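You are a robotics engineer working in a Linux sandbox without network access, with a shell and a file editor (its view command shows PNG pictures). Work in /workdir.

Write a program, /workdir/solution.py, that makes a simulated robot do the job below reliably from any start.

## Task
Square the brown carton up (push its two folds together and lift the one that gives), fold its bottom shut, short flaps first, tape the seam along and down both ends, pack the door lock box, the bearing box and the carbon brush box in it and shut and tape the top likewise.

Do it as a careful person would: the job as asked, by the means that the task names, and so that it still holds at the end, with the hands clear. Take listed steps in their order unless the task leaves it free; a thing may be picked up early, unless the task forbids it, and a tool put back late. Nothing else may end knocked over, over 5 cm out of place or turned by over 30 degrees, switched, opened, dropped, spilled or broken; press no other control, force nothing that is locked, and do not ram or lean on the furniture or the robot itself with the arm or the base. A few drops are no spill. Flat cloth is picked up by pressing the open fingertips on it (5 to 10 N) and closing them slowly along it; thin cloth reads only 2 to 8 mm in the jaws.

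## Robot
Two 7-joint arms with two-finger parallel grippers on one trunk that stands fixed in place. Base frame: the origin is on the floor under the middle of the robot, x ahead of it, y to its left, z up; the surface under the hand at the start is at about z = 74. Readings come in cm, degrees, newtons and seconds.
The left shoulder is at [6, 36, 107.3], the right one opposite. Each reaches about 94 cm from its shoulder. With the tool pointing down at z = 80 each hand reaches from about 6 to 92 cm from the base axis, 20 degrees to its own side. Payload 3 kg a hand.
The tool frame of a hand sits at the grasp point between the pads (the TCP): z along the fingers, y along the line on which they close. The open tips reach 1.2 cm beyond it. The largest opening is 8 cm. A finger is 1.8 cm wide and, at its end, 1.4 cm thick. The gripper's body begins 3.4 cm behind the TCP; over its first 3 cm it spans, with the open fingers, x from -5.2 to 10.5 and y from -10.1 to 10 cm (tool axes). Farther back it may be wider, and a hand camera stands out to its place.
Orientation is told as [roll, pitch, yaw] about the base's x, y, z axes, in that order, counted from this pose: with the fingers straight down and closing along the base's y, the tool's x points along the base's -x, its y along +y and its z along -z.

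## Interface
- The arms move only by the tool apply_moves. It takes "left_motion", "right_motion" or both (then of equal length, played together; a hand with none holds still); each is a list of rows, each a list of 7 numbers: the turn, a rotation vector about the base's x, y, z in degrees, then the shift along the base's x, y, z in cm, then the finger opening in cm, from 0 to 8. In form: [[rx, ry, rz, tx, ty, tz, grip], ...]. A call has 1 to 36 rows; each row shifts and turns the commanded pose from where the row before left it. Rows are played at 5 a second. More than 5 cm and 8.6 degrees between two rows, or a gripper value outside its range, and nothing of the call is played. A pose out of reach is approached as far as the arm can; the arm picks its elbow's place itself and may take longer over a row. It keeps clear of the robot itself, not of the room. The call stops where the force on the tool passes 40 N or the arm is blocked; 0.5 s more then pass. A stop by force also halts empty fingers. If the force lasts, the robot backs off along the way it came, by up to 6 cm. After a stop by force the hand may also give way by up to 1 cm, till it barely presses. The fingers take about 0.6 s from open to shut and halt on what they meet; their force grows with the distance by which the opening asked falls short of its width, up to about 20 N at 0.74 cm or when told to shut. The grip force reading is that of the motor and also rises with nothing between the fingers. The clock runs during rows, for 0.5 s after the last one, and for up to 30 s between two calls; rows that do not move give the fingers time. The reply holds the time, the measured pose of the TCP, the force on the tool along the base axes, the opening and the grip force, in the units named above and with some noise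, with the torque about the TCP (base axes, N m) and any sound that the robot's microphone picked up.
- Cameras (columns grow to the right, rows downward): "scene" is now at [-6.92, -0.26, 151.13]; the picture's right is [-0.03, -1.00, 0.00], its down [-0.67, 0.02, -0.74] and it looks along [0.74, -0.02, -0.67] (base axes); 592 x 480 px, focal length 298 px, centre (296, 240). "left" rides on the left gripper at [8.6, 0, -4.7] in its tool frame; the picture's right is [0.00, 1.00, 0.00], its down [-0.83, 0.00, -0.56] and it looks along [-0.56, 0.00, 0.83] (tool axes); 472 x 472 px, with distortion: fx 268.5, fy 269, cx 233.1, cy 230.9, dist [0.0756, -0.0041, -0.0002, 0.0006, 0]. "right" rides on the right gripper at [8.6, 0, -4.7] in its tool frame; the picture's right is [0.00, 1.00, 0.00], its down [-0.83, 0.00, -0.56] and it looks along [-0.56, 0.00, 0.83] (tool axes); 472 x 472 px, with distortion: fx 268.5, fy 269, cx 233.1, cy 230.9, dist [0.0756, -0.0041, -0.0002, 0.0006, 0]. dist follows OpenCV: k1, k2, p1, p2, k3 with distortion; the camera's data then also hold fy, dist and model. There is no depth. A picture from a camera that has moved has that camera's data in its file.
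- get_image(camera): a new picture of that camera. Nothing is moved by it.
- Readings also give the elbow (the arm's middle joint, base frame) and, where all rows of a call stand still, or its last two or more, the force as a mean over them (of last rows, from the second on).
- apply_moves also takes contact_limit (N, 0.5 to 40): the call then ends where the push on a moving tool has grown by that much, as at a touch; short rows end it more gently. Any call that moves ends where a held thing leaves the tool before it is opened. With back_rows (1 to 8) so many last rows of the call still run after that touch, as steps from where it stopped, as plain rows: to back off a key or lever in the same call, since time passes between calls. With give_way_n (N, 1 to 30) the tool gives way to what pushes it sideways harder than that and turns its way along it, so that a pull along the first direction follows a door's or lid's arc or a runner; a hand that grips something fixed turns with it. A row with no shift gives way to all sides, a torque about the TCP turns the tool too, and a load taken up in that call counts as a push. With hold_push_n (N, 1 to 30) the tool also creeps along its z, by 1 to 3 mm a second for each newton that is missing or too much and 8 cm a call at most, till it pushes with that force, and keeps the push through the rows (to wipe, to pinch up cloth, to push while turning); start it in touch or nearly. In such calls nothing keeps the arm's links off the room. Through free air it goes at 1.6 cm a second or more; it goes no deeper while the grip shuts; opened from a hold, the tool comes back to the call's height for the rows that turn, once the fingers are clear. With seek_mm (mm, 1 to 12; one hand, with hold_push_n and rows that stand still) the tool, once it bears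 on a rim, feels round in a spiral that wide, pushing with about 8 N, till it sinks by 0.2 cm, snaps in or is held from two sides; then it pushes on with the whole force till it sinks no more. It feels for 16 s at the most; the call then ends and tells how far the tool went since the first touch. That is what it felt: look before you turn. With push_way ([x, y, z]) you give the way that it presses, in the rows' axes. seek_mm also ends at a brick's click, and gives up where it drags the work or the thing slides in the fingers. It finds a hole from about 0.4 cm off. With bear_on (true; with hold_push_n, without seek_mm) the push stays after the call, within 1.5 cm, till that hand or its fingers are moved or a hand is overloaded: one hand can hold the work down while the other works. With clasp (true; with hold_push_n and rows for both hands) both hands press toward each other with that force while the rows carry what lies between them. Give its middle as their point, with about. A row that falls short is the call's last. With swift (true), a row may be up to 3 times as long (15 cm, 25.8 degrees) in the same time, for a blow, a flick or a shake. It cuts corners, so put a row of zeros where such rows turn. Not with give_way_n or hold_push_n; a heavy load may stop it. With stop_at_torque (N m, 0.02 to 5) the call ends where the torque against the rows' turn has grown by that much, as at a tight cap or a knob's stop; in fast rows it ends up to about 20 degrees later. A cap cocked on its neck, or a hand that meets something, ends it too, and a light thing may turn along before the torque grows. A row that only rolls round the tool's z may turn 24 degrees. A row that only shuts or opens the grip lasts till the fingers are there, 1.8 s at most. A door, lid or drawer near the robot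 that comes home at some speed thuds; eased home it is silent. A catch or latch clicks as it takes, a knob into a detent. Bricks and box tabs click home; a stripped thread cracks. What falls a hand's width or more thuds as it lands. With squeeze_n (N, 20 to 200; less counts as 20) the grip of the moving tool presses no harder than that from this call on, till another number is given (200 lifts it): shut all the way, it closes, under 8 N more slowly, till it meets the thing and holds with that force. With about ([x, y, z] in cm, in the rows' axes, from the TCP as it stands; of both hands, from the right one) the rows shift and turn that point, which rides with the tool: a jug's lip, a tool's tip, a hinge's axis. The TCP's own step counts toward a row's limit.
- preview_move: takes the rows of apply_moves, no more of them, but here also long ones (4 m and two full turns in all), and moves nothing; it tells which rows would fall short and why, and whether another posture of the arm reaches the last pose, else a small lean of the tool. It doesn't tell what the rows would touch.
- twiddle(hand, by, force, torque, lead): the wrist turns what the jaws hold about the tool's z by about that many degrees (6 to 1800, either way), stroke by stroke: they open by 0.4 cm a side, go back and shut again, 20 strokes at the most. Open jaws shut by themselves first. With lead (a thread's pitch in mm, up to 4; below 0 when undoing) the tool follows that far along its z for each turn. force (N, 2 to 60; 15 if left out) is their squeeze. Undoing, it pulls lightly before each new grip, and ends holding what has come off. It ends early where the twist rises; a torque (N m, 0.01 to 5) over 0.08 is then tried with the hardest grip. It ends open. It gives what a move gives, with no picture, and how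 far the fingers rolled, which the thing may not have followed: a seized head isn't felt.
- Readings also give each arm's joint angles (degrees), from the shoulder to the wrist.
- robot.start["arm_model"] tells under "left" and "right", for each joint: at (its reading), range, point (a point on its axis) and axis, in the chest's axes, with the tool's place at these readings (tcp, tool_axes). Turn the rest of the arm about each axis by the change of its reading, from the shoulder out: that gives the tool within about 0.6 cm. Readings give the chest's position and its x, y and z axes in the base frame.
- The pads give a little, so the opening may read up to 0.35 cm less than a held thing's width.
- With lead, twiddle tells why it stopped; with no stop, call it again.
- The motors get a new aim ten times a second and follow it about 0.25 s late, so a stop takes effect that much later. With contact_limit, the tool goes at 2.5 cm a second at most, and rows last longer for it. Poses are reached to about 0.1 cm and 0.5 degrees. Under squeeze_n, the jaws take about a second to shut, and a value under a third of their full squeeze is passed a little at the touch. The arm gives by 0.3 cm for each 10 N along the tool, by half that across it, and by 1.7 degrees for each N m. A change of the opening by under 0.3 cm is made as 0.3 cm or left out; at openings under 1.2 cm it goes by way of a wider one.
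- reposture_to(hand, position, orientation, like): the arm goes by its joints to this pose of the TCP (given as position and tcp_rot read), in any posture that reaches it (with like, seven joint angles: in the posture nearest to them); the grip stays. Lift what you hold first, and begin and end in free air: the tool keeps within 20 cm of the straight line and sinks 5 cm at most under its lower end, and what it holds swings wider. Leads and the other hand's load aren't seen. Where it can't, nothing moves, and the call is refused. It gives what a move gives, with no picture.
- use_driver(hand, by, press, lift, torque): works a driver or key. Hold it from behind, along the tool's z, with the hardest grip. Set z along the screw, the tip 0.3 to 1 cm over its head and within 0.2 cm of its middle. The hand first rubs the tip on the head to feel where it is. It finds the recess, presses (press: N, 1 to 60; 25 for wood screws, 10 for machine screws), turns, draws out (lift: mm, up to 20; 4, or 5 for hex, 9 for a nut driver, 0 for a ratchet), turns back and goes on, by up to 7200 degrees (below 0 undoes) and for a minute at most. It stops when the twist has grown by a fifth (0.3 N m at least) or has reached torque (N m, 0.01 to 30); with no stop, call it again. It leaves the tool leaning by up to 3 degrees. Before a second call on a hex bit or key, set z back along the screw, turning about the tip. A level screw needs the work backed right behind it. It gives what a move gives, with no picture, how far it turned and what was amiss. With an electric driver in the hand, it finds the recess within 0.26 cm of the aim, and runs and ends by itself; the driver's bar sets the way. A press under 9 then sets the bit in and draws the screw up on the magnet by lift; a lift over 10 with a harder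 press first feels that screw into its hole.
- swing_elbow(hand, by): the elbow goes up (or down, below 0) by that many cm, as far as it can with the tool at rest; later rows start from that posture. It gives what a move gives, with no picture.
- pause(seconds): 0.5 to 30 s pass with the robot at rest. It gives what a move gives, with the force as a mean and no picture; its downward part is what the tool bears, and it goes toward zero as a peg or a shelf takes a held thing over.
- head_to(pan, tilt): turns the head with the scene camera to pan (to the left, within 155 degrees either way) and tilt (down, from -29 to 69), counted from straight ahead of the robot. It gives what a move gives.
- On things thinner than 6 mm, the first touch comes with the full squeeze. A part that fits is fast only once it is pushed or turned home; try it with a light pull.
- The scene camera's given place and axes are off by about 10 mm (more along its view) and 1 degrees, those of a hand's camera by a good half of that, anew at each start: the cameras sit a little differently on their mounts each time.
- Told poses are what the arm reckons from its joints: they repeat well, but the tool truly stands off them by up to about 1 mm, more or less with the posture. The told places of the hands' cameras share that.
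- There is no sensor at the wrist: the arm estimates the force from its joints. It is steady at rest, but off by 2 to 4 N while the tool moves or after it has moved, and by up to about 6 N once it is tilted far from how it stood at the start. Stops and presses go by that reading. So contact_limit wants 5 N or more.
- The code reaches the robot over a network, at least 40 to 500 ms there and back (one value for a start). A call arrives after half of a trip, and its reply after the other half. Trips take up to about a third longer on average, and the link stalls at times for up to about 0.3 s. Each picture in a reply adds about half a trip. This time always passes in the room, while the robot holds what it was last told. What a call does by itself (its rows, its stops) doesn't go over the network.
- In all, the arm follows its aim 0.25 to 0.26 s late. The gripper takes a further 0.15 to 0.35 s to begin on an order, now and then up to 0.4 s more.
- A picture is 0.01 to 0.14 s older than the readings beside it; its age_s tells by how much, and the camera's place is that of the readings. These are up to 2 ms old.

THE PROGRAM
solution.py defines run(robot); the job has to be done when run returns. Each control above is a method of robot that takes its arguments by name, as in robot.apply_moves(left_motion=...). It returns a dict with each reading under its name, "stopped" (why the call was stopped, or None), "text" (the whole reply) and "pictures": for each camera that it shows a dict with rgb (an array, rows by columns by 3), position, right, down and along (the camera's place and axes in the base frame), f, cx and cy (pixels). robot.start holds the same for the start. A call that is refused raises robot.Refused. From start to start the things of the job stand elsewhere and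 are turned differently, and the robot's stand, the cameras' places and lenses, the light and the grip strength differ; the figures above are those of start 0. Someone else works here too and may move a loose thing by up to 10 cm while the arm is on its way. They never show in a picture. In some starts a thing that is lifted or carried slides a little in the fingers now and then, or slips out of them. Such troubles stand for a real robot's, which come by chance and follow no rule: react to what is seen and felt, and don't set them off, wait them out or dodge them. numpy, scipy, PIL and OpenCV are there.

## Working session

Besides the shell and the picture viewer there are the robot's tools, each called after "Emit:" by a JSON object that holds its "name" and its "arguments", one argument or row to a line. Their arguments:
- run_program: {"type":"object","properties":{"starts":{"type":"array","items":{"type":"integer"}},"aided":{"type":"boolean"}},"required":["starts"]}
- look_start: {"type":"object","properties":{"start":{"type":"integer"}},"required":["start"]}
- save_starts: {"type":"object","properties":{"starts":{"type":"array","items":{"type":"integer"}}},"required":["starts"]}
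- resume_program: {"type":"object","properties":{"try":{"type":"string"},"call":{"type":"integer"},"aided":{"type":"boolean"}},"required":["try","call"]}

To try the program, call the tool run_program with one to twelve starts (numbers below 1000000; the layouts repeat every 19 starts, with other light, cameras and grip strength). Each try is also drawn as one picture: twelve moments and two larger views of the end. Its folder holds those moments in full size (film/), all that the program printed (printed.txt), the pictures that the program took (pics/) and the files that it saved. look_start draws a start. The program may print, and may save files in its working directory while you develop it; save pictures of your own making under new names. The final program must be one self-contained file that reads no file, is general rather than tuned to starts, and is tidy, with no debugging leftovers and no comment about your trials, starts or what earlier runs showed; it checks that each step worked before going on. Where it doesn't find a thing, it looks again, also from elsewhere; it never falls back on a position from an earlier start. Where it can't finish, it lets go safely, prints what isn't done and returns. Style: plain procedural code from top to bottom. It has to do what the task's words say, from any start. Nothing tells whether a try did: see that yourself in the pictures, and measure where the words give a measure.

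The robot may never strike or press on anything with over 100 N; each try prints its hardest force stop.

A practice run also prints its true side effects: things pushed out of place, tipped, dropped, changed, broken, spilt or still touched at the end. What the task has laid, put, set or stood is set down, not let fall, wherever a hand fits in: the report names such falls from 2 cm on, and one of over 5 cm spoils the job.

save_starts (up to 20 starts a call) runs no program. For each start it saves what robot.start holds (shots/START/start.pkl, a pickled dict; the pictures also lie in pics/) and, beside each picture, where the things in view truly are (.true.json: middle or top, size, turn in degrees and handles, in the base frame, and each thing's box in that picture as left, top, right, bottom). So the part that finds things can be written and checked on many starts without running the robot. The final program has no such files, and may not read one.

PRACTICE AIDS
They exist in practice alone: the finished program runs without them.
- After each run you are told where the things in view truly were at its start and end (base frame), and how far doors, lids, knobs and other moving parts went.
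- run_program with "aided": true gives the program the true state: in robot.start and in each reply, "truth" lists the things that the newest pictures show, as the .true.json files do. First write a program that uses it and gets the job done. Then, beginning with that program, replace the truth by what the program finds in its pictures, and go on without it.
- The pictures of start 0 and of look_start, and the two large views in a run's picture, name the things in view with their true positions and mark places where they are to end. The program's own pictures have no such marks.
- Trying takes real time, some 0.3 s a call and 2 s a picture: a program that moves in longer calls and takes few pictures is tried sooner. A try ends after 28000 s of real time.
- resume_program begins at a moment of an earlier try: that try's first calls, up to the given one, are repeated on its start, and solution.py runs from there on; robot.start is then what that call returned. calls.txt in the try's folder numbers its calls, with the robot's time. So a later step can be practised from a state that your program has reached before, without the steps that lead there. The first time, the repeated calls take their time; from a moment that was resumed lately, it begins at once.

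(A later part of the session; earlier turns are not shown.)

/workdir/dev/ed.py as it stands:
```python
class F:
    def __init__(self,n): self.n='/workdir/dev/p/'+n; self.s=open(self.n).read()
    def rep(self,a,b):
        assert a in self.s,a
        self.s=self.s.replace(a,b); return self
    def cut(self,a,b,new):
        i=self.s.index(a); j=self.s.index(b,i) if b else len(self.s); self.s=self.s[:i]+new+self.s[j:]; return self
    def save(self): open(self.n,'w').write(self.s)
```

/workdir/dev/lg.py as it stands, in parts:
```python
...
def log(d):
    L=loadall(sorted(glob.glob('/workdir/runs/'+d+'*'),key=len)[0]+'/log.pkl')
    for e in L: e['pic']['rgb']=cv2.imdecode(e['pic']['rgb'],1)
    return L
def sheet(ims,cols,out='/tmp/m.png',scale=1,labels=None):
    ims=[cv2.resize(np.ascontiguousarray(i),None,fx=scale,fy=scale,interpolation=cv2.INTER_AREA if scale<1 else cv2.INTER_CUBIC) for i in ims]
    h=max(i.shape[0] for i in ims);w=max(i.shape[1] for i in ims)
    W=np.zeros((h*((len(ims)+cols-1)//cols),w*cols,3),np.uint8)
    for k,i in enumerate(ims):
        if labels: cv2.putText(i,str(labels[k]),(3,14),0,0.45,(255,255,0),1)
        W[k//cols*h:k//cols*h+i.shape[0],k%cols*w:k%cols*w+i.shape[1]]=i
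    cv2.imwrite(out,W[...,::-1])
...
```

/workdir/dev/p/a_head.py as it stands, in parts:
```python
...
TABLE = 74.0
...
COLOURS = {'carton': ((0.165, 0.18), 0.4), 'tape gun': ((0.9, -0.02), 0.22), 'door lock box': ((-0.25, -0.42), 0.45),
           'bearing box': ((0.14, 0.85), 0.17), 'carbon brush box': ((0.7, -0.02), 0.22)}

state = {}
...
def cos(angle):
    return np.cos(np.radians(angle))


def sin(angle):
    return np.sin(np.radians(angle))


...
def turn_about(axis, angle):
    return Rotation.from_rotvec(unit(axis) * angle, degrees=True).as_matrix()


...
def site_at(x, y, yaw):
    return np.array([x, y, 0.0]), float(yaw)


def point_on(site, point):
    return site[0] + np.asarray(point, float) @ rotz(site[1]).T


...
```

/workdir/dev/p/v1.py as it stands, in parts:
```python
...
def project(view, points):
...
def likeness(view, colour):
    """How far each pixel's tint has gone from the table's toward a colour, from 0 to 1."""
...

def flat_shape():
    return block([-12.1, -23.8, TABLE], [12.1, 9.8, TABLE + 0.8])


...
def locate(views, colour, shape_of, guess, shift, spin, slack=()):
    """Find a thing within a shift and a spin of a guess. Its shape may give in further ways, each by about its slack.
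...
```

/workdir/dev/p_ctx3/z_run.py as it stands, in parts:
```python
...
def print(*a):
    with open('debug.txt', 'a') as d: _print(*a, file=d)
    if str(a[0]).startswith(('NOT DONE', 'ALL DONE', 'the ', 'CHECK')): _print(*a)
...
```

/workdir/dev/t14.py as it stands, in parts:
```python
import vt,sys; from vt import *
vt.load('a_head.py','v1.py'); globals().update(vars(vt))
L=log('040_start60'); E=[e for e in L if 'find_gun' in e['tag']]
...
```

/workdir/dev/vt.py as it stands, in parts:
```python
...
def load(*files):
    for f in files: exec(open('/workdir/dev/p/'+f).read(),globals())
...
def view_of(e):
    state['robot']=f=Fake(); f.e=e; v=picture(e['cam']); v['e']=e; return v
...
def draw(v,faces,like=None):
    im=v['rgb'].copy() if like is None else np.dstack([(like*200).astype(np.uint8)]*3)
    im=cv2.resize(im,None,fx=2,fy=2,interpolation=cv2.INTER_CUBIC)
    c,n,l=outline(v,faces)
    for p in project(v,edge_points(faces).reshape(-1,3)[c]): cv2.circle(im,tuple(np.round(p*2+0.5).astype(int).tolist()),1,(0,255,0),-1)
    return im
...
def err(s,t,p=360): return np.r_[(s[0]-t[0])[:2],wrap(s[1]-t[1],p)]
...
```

View /tmp/a.png

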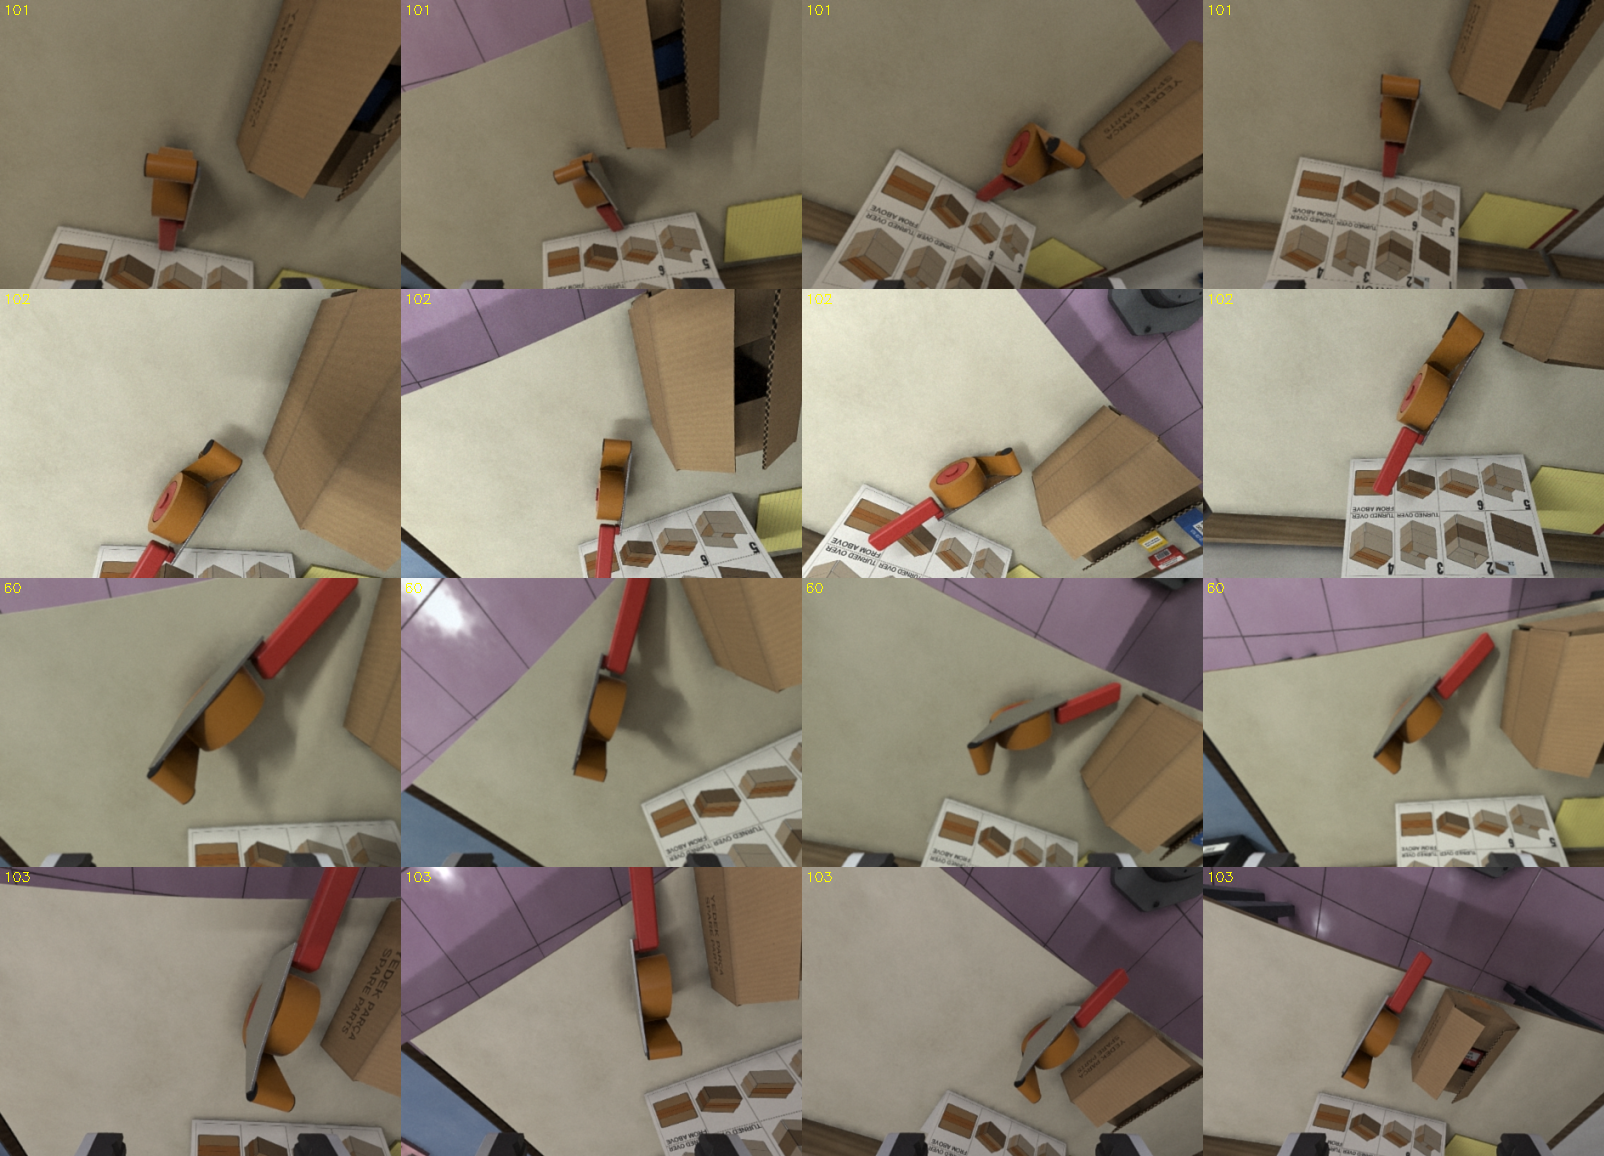

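```bash
cd /workdir/dev; python - <<'E'
from ed import F
F('v1.py').rep('def flat_shape():','''def standing_roll_shape(pitch):
    """The tape of a gun that stands on its roll, with the roller that many degrees above the roll's middle."""
    rim = [[5.4 * cos(angle), 0, 5.4 * sin(angle)] for angle in np.linspace(70, 290, 7)] + [[13, 0, -1.2], [13, 0, 1.2]]
    rim = np.array(rim + rim[:2]) @ turn_about(Y, -pitch).T + Z * (TABLE + 5.4)
    left, right = rim + 2.4 * Y, rim - 2.4 * Y
    return np.array([[left[i], left[i + 1], right[i + 1], right[i]] for i in range(9)]
                    + [[side[8], *side[i:i + 3]] for side in (left, right) for i in (0, 2, 4, 6)])


def flat_shape():''').save()
F('a_head.py').rep("""'carbon brush box': ((0.7, -0.02), 0.22)}""","""'carbon brush box': ((0.7, -0.02), 0.22), 'tape': ((0.42, 0.7), 0.25)}""").save()
E
cat > t15.py <<'E'
import vt,sys; from vt import *
vt.load('a_head.py','v1.py'); globals().update(vars(vt))
ims=[]
for s in (101,102,60,103):
  E=[e for e in log('048_start%d'%s) if 'return_gun' in e['tag']][-5:]
  t=[e['truth'].get('red tape gun') for e in E if 'red tape gun' in e['truth']][-1]
  for k,e in enumerate(E):
    state.update(e['state']); v=view_of(e); g=site_at(*t['centre'][:2],t['yaw'])
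    r=[locate([v],'tape',lambda:standing_roll_shape(p),g,12,180) for p in (50,-20)]
    b=int(r[1][1]>r[0][1]); print(s,[round(float(x[1]),2) for x in r],np.round(err(r[b][0],g),1))
    f=point_on(r[b][0],standing_roll_shape((50,-20)[b])); c=(project(v,f.mean(axis=(0,1)))*2).astype(int)
    if k in (0,2,3):
      for like in (None,likeness(v,'tape')):
        im=np.pad(draw(v,f,like),((200,200),(200,200),(0,0))); ims.append(im[c[1]+70:c[1]+330,c[0]+70:c[0]+330])
sheet(ims,6,out='/tmp/a.png')
E
python t15.py
```

```text
101 [0.82, 0.35] [-4.  -0.4  0.8]
101 [0.85, 0.33] [-3.8 -0.3  0.8]
101 [0.52, 0.52] [ -8.2  -1.8 176.6]
101 [0.91, 0.43] [-3.7 -0.4  1.2]
101 [0.9, 0.45] [-3.5 -0.4  0.3]
102 [0.31, 0.52] [ -2.8   0.7 -11.2]
102 [0.37, 0.6] [ -2.8   0.9 -10.5]
102 [0.48, 0.68] [-1.7  1.1  0.1]
102 [0.47, 0.79] [-2.9  1.5 -9.9]
102 [0.48, 0.7] [-3.   2.1 -0.2]
60 [0.56, 0.57] [  10.2   -8.3 -174.7]
60 [0.53, 0.57] [   9.7   -7.4 -173.8]
60 [0.88, 0.6] [ 2.5 -3.  -0.8]
60 [0.56, 0.4] [ 2.  -2.9 -0.8]
60 [0.47, 0.68] [   9.5   -7.2 -173.2]
103 [0.45, 0.37] [ 3.3 -1.   5.3]
103 [0.44, 0.43] [ 3.3 -1.1  5.3]
103 [0.61, 0.75] [  11.8   -2.2 -178.1]
103 [0.43, 0.42] [ 3.6 -1.1  4.4]
103 [0.64, 0.86] [  13.6   -2.2 -176.9]
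```

View /tmp/a.png

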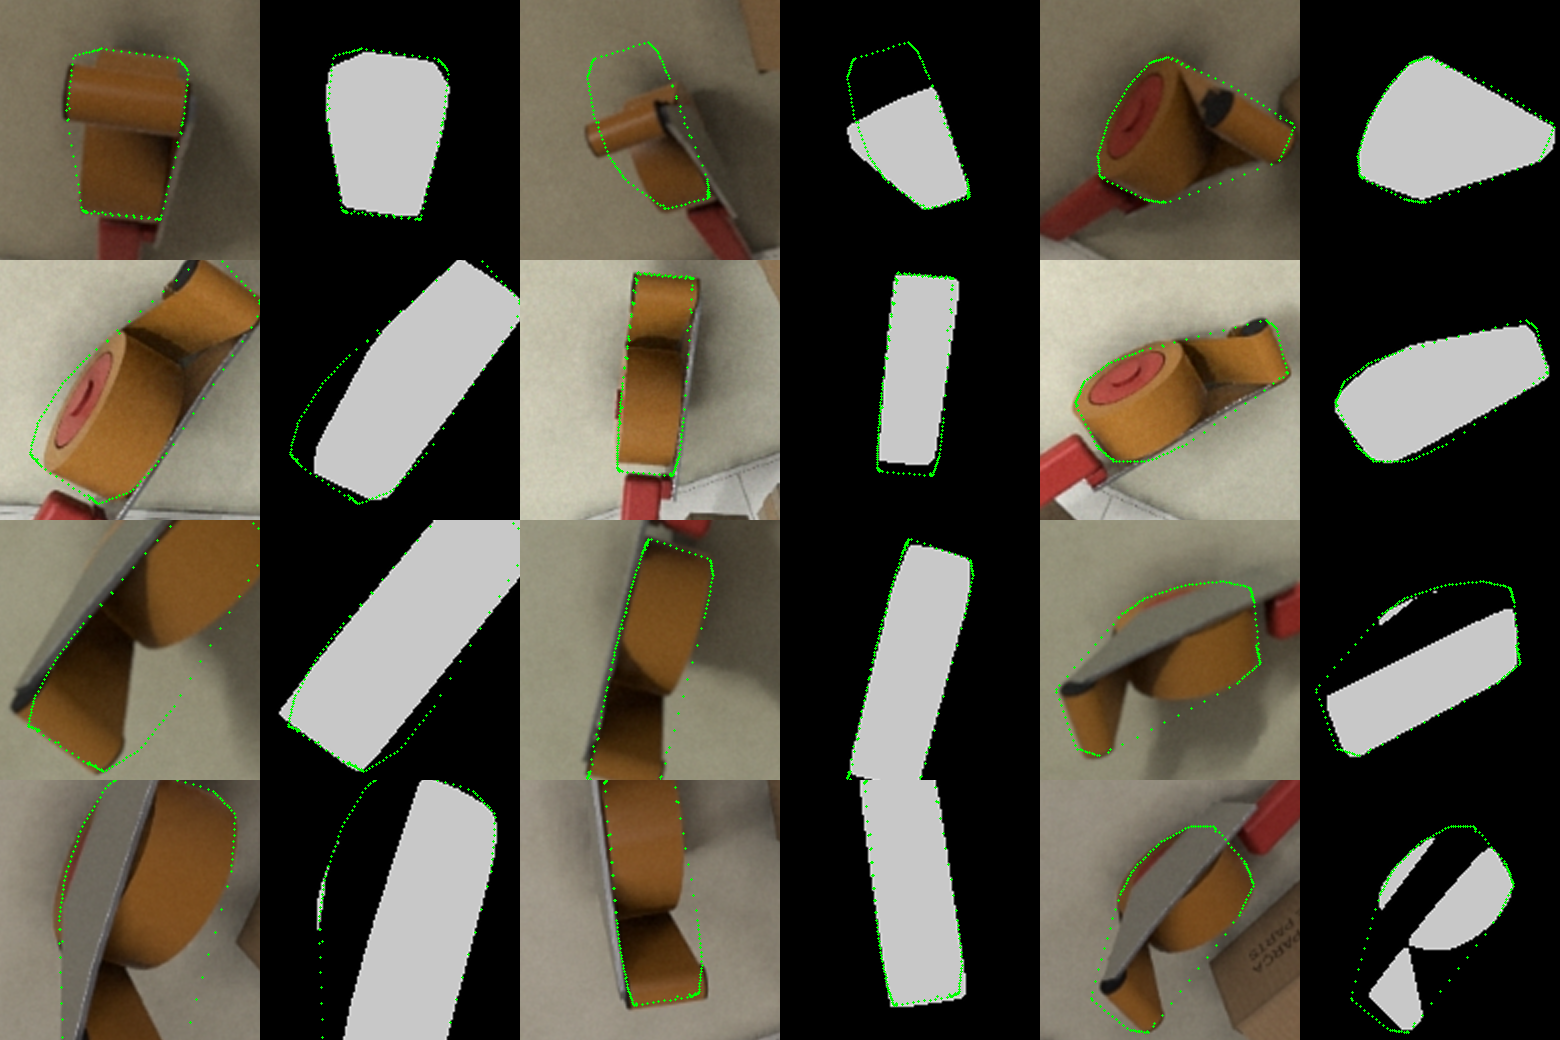

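```bash
cd /workdir; ls; ls dev dev/p; wc -l dev/p/*.py; cat dev/build.py
```

```text
dev
pics
runs
shots
solution.py
start0
dev:
base0.py
build.py
cam.py
dg.py
ed.py
edges.pkl
edges.py
final_042.py
kin.py
lay.py
lg.py
mont.py
mounts.pkl
p
p_ctx2
p_ctx3
rect.py
s1.py
short.txt
t1.py
t10.py
t11.py
t12.py
t13.py
t14.py
t15.py
t2.py
t3.py
t4.py
t5.py
t6.py
t7.py
t8.py
t9.py
tapes.py
true_mounts.pkl
vt.py
wall.py

dev/p:
a_head.py
b_truth.py
c_steps.py
d_check.py
v1.py
v1_sift.py
v2.py
x1.py
x2.py
x3.py
z_run.py
  274 dev/p/a_head.py
  116 dev/p/b_truth.py
  689 dev/p/c_steps.py
   45 dev/p/d_check.py
  225 dev/p/v1.py
  233 dev/p/v1_sift.py
  143 dev/p/v2.py
   43 dev/p/x1.py
   12 dev/p/x2.py
   27 dev/p/x3.py
   40 dev/p/z_run.py
 1847 total
# build.py MODE [stop=N] [from=RUNDIR:STAGE]
import sys,pickle,glob
rd=lambda n:open('/workdir/dev/p/'+n).read()
mode=sys.argv[1]; o=dict(a.split('=') for a in sys.argv[2:])
def loadall(p):
    out=[]
    with open(p,'rb') as f:
        while True:
            try: out.append(pickle.load(f))
            except EOFError: return out
res=None
if 'from' in o:
    d,n=o['from'].split(':'); d=sorted(glob.glob('/workdir/runs/'+d+'*'),key=len)[0]
    st=[s for s in loadall(d+'/stages.pkl') if s[0]==int(n)][-1]
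    res=pickle.dumps(st); print('resume',d[9:],'call',st[1])
tail=rd('z_run.py')%(res,int(o.get('stop',99)))
if mode=='truth': s=rd('a_head.py')+rd('b_truth.py')%open('/workdir/dev/edges.pkl','rb').read()+rd('c_steps.py')+tail
elif mode=='check': s=rd('a_head.py')+rd('v1.py')+rd('v2.py')+rd('c_steps.py')+rd('d_check.py')+tail
else:
    import re
    s=rd('a_head.py')+rd('v1.py')+rd('v2.py')+rd('c_steps.py')
    s=''.join(l for l in s.splitlines(True) if not re.match(r"\s*(note\(|print\('(touch'|tape'|  seat|   elbow))",l))
if 'x' in o: s+=rd(o['x'])
compile(s,'solution.py','exec'); open('/workdir/solution.py','w').write(s)
```

```bash
cd /workdir/dev; cat p/a_head.py
```

```text
"""Square up a flat carton, tape its bottom, pack three boxes in it and tape its top.

Lengths are in cm and angles in degrees. A pose is (position, rotation matrix, finger opening).
A site is (position on the floor, yaw): a frame with x away from the robot and y to its left.
"""
import cv2
import numpy as np
from scipy.ndimage import map_coordinates
from scipy.optimize import least_squares
from scipy.spatial.transform import Rotation

X, Y, Z = np.eye(3)
BASE = (np.zeros(3), 0.0)
SIDE = {'left': 1, 'right': -1}
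TABLE = 74.0
SAFE = 108.0                                # tool height that clears the carton with its flaps up
REACH = 78.5                                # level distance from a shoulder for an upright tool
CAMERA = np.array([8.6, 0.0, -4.7])         # hand camera in the tool frame
FINGER_ROW = 305                            # picture row below which the fingers hide things

LONG, SHORT = 10.15, 7.2                    # from the carton's middle to its end and side walls
BOARD, WALL, FLAP = 0.35, 10.1, 7.1         # board thickness, wall height, flap length
BOTTOM_RIM, TOP_RIM = 91.2, 84.25           # height of the long flaps' hinges, bottom up and top up
FLARE = -50.0                               # lean of the top flaps once they are bent out of the way
ALONG, ACROSS = np.eye(3), np.array([Y, -X, Z]).T   # the carton with its length along x and along y
BOXES = {'door lock box': (9.2, 5.2, 4.0), 'bearing box': (5.2, 5.2, 2.0), 'carbon brush box': (7.5, 4.0, 2.6)}
HUB = (7.15, 2.7, 79.2)                     # top of the tape roll's hub on the gun's site
ROLLER = np.array([-17.9, -3.5, -1.0])      # the held gun's roller in the tool frame
GUN_LEAN = 12.0                             # lean of the hand at which the gun's handle rests against it

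# Each thing's tint against the table's, and how far it may stray sideways from that.
COLOURS = {'carton': ((0.165, 0.18), 0.4), 'tape gun': ((0.9, -0.02), 0.22), 'door lock box': ((-0.25, -0.42), 0.45),
           'bearing box': ((0.14, 0.85), 0.17), 'carbon brush box': ((0.7, -0.02), 0.22), 'tape': ((0.42, 0.7), 0.25)}

state = {}


class Trouble(Exception):
    """A step did not work."""


class Slipped(Trouble):
    """A held thing left the fingers."""


# ---------------------------------------------------------------- geometry

def cos(angle):
    return np.cos(np.radians(angle))


def sin(angle):
    return np.sin(np.radians(angle))


def unit(vector):
    return np.asarray(vector, float) / np.linalg.norm(vector)


def turn_about(axis, angle):
    return Rotation.from_rotvec(unit(axis) * angle, degrees=True).as_matrix()


def rotz(angle):
    return np.array([[cos(angle), -sin(angle), 0], [sin(angle), cos(angle), 0], [0, 0, 1]])


def wrap(angle, period=360):
    return (angle + period / 2) % period - period / 2


def axes(z, x):
    """Tool rotation with the fingers along z and the camera's side toward x."""
    z = unit(z)
    x = unit(x - z * (np.asarray(x) @ z))
    return np.column_stack([x, np.cross(z, x), z])


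def upright(yaw=0.0, lean=0.0):
    """Fingers down, the camera's side at the back, leaning forward by lean."""
    return rotz(yaw) @ axes([sin(lean), 0, -cos(lean)], -X)


def pose(point, rotation, opening, part=(0, 0, 0)):
    """The pose that brings a part of the tool to a point."""
    return np.asarray(point, float) - rotation @ np.asarray(part, float), rotation, opening


def raised(target, by):
    return target[0] + Z * by, target[1], target[2]


def opened(target, opening):
    return target[0], target[1], opening


def site_at(x, y, yaw):
    return np.array([x, y, 0.0]), float(yaw)


def point_on(site, point):
    return site[0] + np.asarray(point, float) @ rotz(site[1]).T


def pose_on(site, target):
    return point_on(site, target[0]), rotz(site[1]) @ target[1], target[2]


def between(site, goal, share):
    return site[0] + (goal[0] - site[0]) * share, site[1] + (goal[1] - site[1]) * share


def apart(site, other):
    return np.linalg.norm((site[0] - other[0])[:2])


def stretch(hand, point):
    """Level distance of a point from a hand's shoulder."""
    return np.hypot(point[0] - 6, point[1] - 36 * SIDE[hand])


def gap_to(points, site, size):
    """Least level distance of points from a rectangle, below 0 inside it."""
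    over = np.abs((np.atleast_2d(points) - site[0]) @ rotz(site[1]))[:, :2] - np.array(size[:2]) / 2
    return (np.linalg.norm(np.maximum(over, 0), axis=1) + np.minimum(over.max(axis=1), 0)).min()


def footprint(site, size):
    steps = np.linspace(-0.5, 0.5, 5)
    return point_on(site, [[a * size[0], b * size[1], 0] for a in steps for b in steps])


# ---------------------------------------------------------------- moving

def measured(hand):
    reply = state['reply']
    rotation = Rotation.from_euler('xyz', reply[hand + '_tcp_rot'], degrees=True).as_matrix() @ upright()
    return np.array(reply[hand + '_position'], float), rotation, state[hand][2]


def push(hand):
    return np.array(state['reply'][hand + '_wrist_force'], float)


def width(hand):
    return state['reply'][hand + '_gripper_width']


def wait(seconds):
    state['reply'] = state['robot'].pause(seconds=seconds)


def go(left=None, right=None, site=BASE, step=3.5, turn=7.5, **options):
    """Move through lists of poses given on a site. Tells whether a touch ended the move early."""
    paths = {hand: [state[hand]] + [pose_on(site, p) for p in path]
             for hand, path in (('left', left), ('right', right)) if path}
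    rows = {hand: [] for hand in paths}
    for i in range(1, len(left or right) + 1):
        legs = {hand: (Rotation.from_matrix(path[i][1] @ path[i - 1][1].T).as_rotvec(degrees=True),
                       path[i][0] - path[i - 1][0], path[i][2]) for hand, path in paths.items()}
        count = max(1, *(int(np.ceil(max(np.linalg.norm(spin) / turn, np.linalg.norm(shift) / step) - 1e-6))
                         for spin, shift, _ in legs.values()))
        for hand, (spin, shift, opening) in legs.items():
            rows[hand] += [[*map(float, spin / count), *map(float, shift / count), float(opening)]] * count
    stopped, state['heard'] = None, ''
    for first in range(0, max(map(len, rows.values())), 36):
        motions = {hand + '_motion': hand_rows[first:first + 36] for hand, hand_rows in rows.items()}
        state['reply'] = state['robot'].apply_moves(**motions, **options)
        state['heard'] += str(state['reply'].get('heard') or '')
        stopped = state['reply']['stopped']
        if stopped:
            break
    missed = 0
    for hand, path in paths.items():
        state[hand] = path[-1]
        missed = max(missed, np.linalg.norm(measured(hand)[0] - path[-1][0]))
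    if stopped or missed > 2.5 or 'hold_push_n' in options:
        for hand in SIDE if stopped else paths:
            state[hand] = measured(hand)
    if stopped and 'left the tool' in stopped:
        raise Slipped('a held thing slipped from the fingers')
    if stopped and 'as much as was asked' not in stopped:
        raise Trouble(stopped)
    if not stopped and missed > 2.5 and 'hold_push_n' not in options:
        raise Trouble('a hand fell %.0f cm short of its aim' % missed)
    return bool(stopped)


def go_both(pairs, site, **options):
    return go([pair[0] for pair in pairs], [pair[1] for pair in pairs], site, **options)


def travel(left=None, right=None, site=BASE, height=SAFE):
    """Bring hands that are in free air to poses: up to a clear height, across and down."""
    paths = {}
    for hand, target in (('left', left), ('right', right)):
        if target:
            start = state[hand] = measured(hand)
            target = pose_on(site, target)
            paths[hand] = [raised(start, max(0, height - start[0][2])),
                           raised(target, max(0, height - target[0][2])), target]
    go(**paths, step=4.5)


def elbows_up(*hands, allowed=60):
    """Keep the arms in the posture that leaves their wrists the most room."""
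    for hand in hands:
        joints = state['reply'][hand + '_joint angles']
        if abs(joints[2]) > allowed:
            try:
                state['reply'] = state['robot'].reposture_to(
                    hand=hand, position=list(state['reply'][hand + '_position']), orientation=list(state['reply'][hand + '_tcp_rot']),
                    like=[wrap(joints[0] + joints[2]), -10, 0, 120, 0, 60, joints[6]])
            except state['robot'].Refused:
                state['reply'] = state['robot'].swing_elbow(hand=hand, by=25)
            print('   elbow', hand, joints, state['reply'][hand + '_joint angles'], state['reply'][hand + '_elbow'], state['reply']['time'])
            state[hand] = measured(hand)


def rest_pose(hand):
    return pose([44, 40 * SIDE[hand] - 5, SAFE], upright(), 8)


def grip(hand, opening, squeeze=200):
    go(**{hand: [opened(state[hand], opening)] * 3}, squeeze_n=squeeze)


def set_down(hand, target):
    """Lower a held thing until it bears on something or the hand is at a pose, and let it go."""
    go(**{hand: [target]}, step=0.4, contact_limit=8 if hand == 'left' else 12)
    let_go(hand)


def let_go(hand, rise=12):
    free = opened(state[hand], min(8, max(5, width(hand) + 1.8)))
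    go(**{hand: [free] * 4 + [raised(free, rise)]}, step=2.5)


def back_off():
    """After a trouble: set down what is held and draw both hands back and up."""
    for hand in SIDE:
        try:
            point, rotation, opening = state[hand] = measured(hand)
            if opening == 0 and width(hand) > 0.15:
                set_down(hand, raised(state[hand], TABLE + 1.7 - point[2] if width(hand) > 1.5 else 0))
            elif point[2] < SAFE - 8:
                clear = pose(point - 4 * rotation[:, 2] + Z, rotation, opening)
                go(**{hand: [clear, raised(clear, 8)]}, step=2)
        except Trouble as trouble:
            print(trouble)


def attempt(action, *arguments):
    """Tells whether an action went through. If not, the hands back off."""
    try:
        action(*arguments)
        return True
    except Trouble as trouble:
        print(trouble)
        back_off()
        return False


def gaze(target, heading, distance, lean=0.0, opening=8):
    """The pose from which a hand's camera has a target clear of the fingers in its picture."""
    rotation = upright(heading, lean)
    return pose(target, rotation, opening, CAMERA + distance * np.array([-sin(24), 0, cos(24)]))


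def gaze_from_shoulder(hand, target, distance, aside):
    """A gaze turned aside from the line from the shoulder, leaning forward as much as the reach asks."""
    heading = aside + np.degrees(np.arctan2(target[1] - 36 * SIDE[hand], target[0] - 6))
    views = [gaze(target, heading, distance, lean) for lean in range(0, 41, 5)]
    return next((view for view in views if stretch(hand, view[0] - 22 * view[1][:, 2]) < REACH - 6), views[-1])
```

```bash
cd /workdir/dev; cat p/v1.py
```

```text
# ---------------------------------------------------------------- pictures

def picture(hand):
    """A new picture. Its tint, the logs of red over green and of green over blue, is blind to shadows."""
    view = dict(state['robot'].get_image(camera=hand)['pictures'][hand], hand=hand)
    logs = np.log(cv2.GaussianBlur(view['rgb'].astype(np.float32), (0, 0), 0.7) + 3)
    view['tint'] = logs[..., :2] - logs[..., 1:]
    return view


def camera(view):
    """The camera's place and axes, corrected for the way it sits on its mount."""
    told = np.column_stack([view['right'], view['down'], view['along']])
    mount = state['mount'][view['hand']]
    return view['position'] + told @ mount[:3], told @ Rotation.from_rotvec(mount[3:], degrees=True).as_matrix()


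def project(view, points):
    place, rotation = camera(view)
    local = (points - place) @ rotation
    x, y = np.moveaxis(np.clip(local[..., :2] / np.maximum(local[..., 2:], 0.1), -2, 2), -1, 0)
    k1, k2, p1, p2, k3 = view['dist']
    r2 = x * x + y * y
    gain = 1 + r2 * (k1 + r2 * (k2 + r2 * k3)) + 2 * (p1 * y + p2 * x)
    return np.stack([(x * gain + p2 * r2) * view['f'] + view['cx'], (y * gain + p1 * r2) * view['fy'] + view['cy']], -1)


def sample(image, pixels):
    """An image's values at pixels; NaN outside it and where the fingers are."""
    rows, columns = pixels[..., 1], pixels[..., 0]
    values = map_coordinates(image, [rows, columns], order=1, cval=np.nan)
    return np.where(rows < FINGER_ROW, values, np.nan)


def tint_at(view, points):
    return np.stack([sample(view['tint'][..., layer], project(view, points)) for layer in (0, 1)], -1)


def table_tint(views):
    """The tint of the bare table, which is paler than the carton that covers part of it."""
    points = np.array([[x, y, TABLE] for x in range(66, 89, 2) for y in range(-64, 23, 2)], float)
    tints = np.concatenate([tint_at(view, points) for view in views])
    tints = tints[np.isfinite(tints[:, 0])]
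    tint = np.percentile(tints, 25, axis=0)
    for _ in range(3):
        tint = np.median(tints[np.linalg.norm(tints - tint, axis=1) < 0.08], axis=0)
    return tint


def likeness(view, colour):
    """How far each pixel's tint has gone from the table's toward a colour, from 0 to 1."""
    (a, b), spread = COLOURS[colour]
    tint = view['tint'] - state['table tint'][view['hand']]
    along, across = tint @ [a, b] / (a * a + b * b), np.abs(tint @ [-b, a]) / (a * a + b * b)
    like = np.clip(along, 0, 1) * np.clip(3 - 2 * across / (spread * np.maximum(along, 1)), 0, 1)
    like = like.astype(np.float32)
    if colour == 'carton':
        return like
    # The other things are convex and bear white labels, which are filled in.
    blobs = cv2.morphologyEx((like > 0.5).astype(np.uint8), cv2.MORPH_CLOSE, np.ones((5, 5), np.uint8))
    filled = np.zeros(like.shape, np.float32)
    for contour in cv2.findContours(blobs, cv2.RETR_EXTERNAL, cv2.CHAIN_APPROX_SIMPLE)[0]:
        cv2.fillConvexPoly(filled, cv2.convexHull(contour), 1)
    return filled


# ---------------------------------------------------------------- shapes, as arrays of four-cornered faces

def block(low, high):
    corners = np.array([[x, y, z] for x in (low[0], high[0]) for y in (low[1], high[1]) for z in (low[2], high[2])], float)
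    return corners[[[0, 1, 3, 2], [4, 5, 7, 6], [0, 1, 5, 4], [2, 3, 7, 6], [0, 2, 6, 4], [1, 3, 7, 5]]]


def box_shape(size):
    return block([-size[0] / 2, -size[1] / 2, TABLE], [size[0] / 2, size[1] / 2, TABLE + size[2]])


def gun_shape(hub_up=True):
    """Its red parts: the handle and the hub of the roll. Upside down, its side plate hides much of both."""
    angles = np.linspace(0, 360, 19) if hub_up else np.linspace(25, 155, 9)
    rim = HUB + 3.6 * np.column_stack([cos(angles), sin(angles), 0 * angles])
    hub = [[HUB if hub_up else (rim[0] + rim[-1]) / 2, *rim[i:i + 3]] for i in range(0, len(rim) - 1, 2)]
    if hub_up:
        return np.concatenate([block([-11.5, -1.05, TABLE + 0.9], [1.1, 1.05, TABLE + 4.1]), hub])
    return np.concatenate([block([-11.5, -1.05, TABLE + 2], [-2.5, 1.05, TABLE + 3.2]), hub]) * [1, -1, 1]


def standing_roll_shape(pitch):
    """The tape of a gun that stands on its roll, with the roller that many degrees above the roll's middle."""
    rim = [[5.4 * cos(angle), 0, 5.4 * sin(angle)] for angle in np.linspace(70, 290, 7)] + [[13, 0, -1.2], [13, 0, 1.2]]
    rim = np.array(rim + rim[:2]) @ turn_about(Y, -pitch).T + Z * (TABLE + 5.4)
    left, right = rim + 2.4 * Y, rim - 2.4 * Y
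    return np.array([[left[i], left[i + 1], right[i + 1], right[i]] for i in range(9)]
                    + [[side[8], *side[i:i + 3]] for side in (left, right) for i in (0, 2, 4, 6)])


def flat_shape():
    return block([-12.1, -23.8, TABLE], [12.1, 9.8, TABLE + 0.8])


def carton_shape(rim, leans, turn, skew):
    """The squared carton, turned from having its length along x. Its upper flaps lean inward, short ones first."""
    faces = [[[a * LONG, b * SHORT, TABLE] for a, b in ((1, 1), (1, -1), (-1, -1), (-1, 1))]]
    walls = [(side, LONG, SHORT, rim - BOARD) for side in (X, -X)] + [(side, SHORT, LONG, rim) for side in (Y, -Y)]
    for (side, half, breadth, hinge), lean in zip(walls, leans):
        foot, knee, along = side * half + Z * TABLE, side * half + Z * hinge, np.cross(Z, side)
        tip, wide, narrow = knee + turn_about(along, -lean) @ Z * FLAP, along * breadth, along * (breadth - BOARD)
        faces += [[foot - wide, foot + wide, knee + wide, knee - wide], [knee - narrow, knee + narrow, tip + narrow, tip - narrow]]
    faces = (np.array(faces) - Z * (rim - WALL / 2)) @ turn.T
    leaning = int(turn[2, 2] < 0.5)
    faces[..., leaning] += faces[..., leaning + 1] * sin(skew)
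    return faces + Z * (TABLE - faces[..., 2].min())


def edge_points(faces, count=10):
    shares = (np.arange(count)[:, None] + 0.5) / count
    return faces[:, :, None] + shares * (np.roll(faces, -1, axis=1) - faces)[:, :, None]


def cover(view, faces, zoom=1):
    """The pixels that faces hide."""
    mask = np.zeros(np.array(view['tint'].shape[:2]) * zoom, np.uint8)
    for face in project(view, np.concatenate([faces[:, :, None], edge_points(faces)], axis=2)):
        cv2.fillPoly(mask, [np.round(face.reshape(-1, 2) * zoom * 8).astype(np.int32)], 1, shift=3)
    return mask


def outline(view, faces):
    """Which edge points lie on the outline in a picture, its outward normals there and their shares of its length."""
    pixels = project(view, edge_points(faces))
    steps = np.gradient(pixels, axis=2).reshape(-1, 2)
    pixels, lengths = pixels.reshape(-1, 2), np.linalg.norm(steps, axis=1) + 1e-6
    normals = steps[:, ::-1] * [1, -1] / lengths[:, None]
    mask = cover(view, faces, 3)
    ahead, behind = (map_coordinates(mask, (3 * (pixels + way * normals)).T[::-1], order=0, mode='nearest') for way in (1.2, -1.2))
    chosen = np.flatnonzero(ahead != behind)
    return chosen, (normals * (1.0 - 2 * ahead[:, None]))[chosen], lengths[chosen]


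def search(views, colour, shape, guess, shift, spin):
    """The site on a grid around a guess at which a shape's outline has the colour inside it and not outside."""
    offsets = np.arange(-shift, shift + 0.1)
    shifts = np.array([[x, y, 0] for x in offsets for y in offsets])
    reaches = [0.7 * view['f'] / np.linalg.norm(guess[0] + Z * TABLE - view['position']) for view in views]
    likes = [cv2.GaussianBlur(likeness(view, colour), (0, 0), reach / 3) for view, reach in zip(views, reaches)]
    step = np.degrees(1 / np.abs(shape[..., :2]).max())
    best = 0, guess
    for yaw in guess[1] + step * np.arange(-round(spin / step), round(spin / step) + 1):
        faces, scores = point_on((guess[0], yaw), shape), np.zeros(len(shifts))
        for view, like, reach in zip(views, likes, reaches):
            chosen, normals, lengths = outline(view, faces)
            if len(chosen):
                picks = np.searchsorted(np.cumsum(lengths), np.linspace(0.01, 0.99, 60) * lengths.sum())
                pixels = project(view, edge_points(faces).reshape(-1, 3)[chosen[picks]] + shifts[:, None])
                outward = reach * normals[picks]
                scores += np.nansum(sample(like, pixels - outward) - sample(like, pixels + outward), axis=1)
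        if scores.max() > best[0]:
            best = scores.max(), (guess[0] + shifts[scores.argmax()], yaw)
    return best[1]


def fit_outlines(views, colours, faces_at, start, slack):
    """Adjust numbers, each by about its slack, until the things that they place match their outlines in the pictures.

    Gives the numbers and the share of the outlines that is borne out.
    """
    likes = [(thing, view, likeness(view, colour)) for thing, colour in enumerate(colours) for view in views]
    fit = start = np.array(start, float)
    for reach in (9, 7, 5, 4, 3):
        things, marks, borne, whole = faces_at(fit), [], 0, 1e-6
        for thing, view, like in likes:
            chosen, normals, lengths = outline(view, things[thing])
            pixels = project(view, edge_points(things[thing]).reshape(-1, 3)[chosen])
            profiles = sample(like, pixels[:, None] + np.arange(-reach, reach + 1)[:, None] * normals[:, None])
            drops = profiles[:, 0] - profiles[:, -1]
            good = np.isfinite(profiles).all(axis=1) & (drops > 0.4)
            offsets = (profiles[good] - profiles[good, -1:]).sum(axis=1) / drops[good] - reach - 0.5
            marks.append((thing, view, chosen[good], normals[good], pixels[good] + offsets[:, None] * normals[good],
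                          np.sqrt(lengths[good] / 10) * drops[good]))
            borne += lengths[good][np.abs(offsets) < 2].sum()
            whole += np.where(np.isfinite(drops), lengths, 0.5 * lengths).sum()

        def misses(trial):
            points = [edge_points(faces).reshape(-1, 3) for faces in faces_at(trial)]
            return np.concatenate([weights * ((project(view, points[thing][chosen]) - pixels) * normals).sum(axis=1)
                                   for thing, view, chosen, normals, pixels, weights in marks] + [(trial - start) / slack])

        fit = least_squares(misses, fit, loss='soft_l1', f_scale=reach / 6, x_scale='jac', max_nfev=10).x
    return fit, borne / whole


def locate(views, colour, shape_of, guess, shift, spin, slack=()):
    """Find a thing within a shift and a spin of a guess. Its shape may give in further ways, each by about its slack.

    Gives its site and the share of its outline that is borne out.
    """
    site = search(views, colour, shape_of(*np.zeros(len(slack))), guess, shift, spin)
    fit, share = fit_outlines(views, [colour], lambda fit: [point_on(site_at(*fit[:3]), shape_of(*fit[3:]))],
                              [*site[0][:2], site[1], *np.zeros(len(slack))], [3, 3, 20, *slack])
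    return site_at(*fit[:3]), share, fit[3:]


def calibrate(views, things):
    """Correct the cameras' mounts, so that all pictures agree on where things of known shape lie."""
    def faces_at(fit):
        state['mount'] = dict(zip(SIDE, fit[:12].reshape(2, 6)))
        return [point_on(site_at(*place), shape) for place, (_, shape, _) in zip(fit[12:].reshape(-1, 3), things)]

    places = [[*site[0][:2], site[1]] for _, _, site in things]
    fit, _ = fit_outlines(views, [thing[0] for thing in things], faces_at, np.r_[np.zeros(12), np.ravel(places)],
                          [0.4] * 12 + [3, 3, 20] * len(things))
    faces_at(fit)


def table_edges(views):
    """The table's front and left edges."""
    xs, ys = np.arange(44, 90, 0.25), np.arange(-50, 64, 0.25)
    points = np.stack(np.broadcast_arrays(xs[:, None], ys, TABLE), -1)
    strays = np.array([np.linalg.norm(tint_at(view, points) - state['table tint'][view['hand']], axis=2) for view in views])
    hits, looks = (strays < 0.08).sum(axis=0), np.isfinite(strays).sum(axis=0) + 1e-6
    front = np.argmax(hits[:, ys < 20].sum(axis=1) > 0.35 * looks[:, ys < 20].sum(axis=1))
    off_table = (ys > 15) & (hits[front:].sum(axis=0) < 0.25 * looks[front:].sum(axis=0))
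    return xs[front], min([ys[-1], *ys[off_table]])
```

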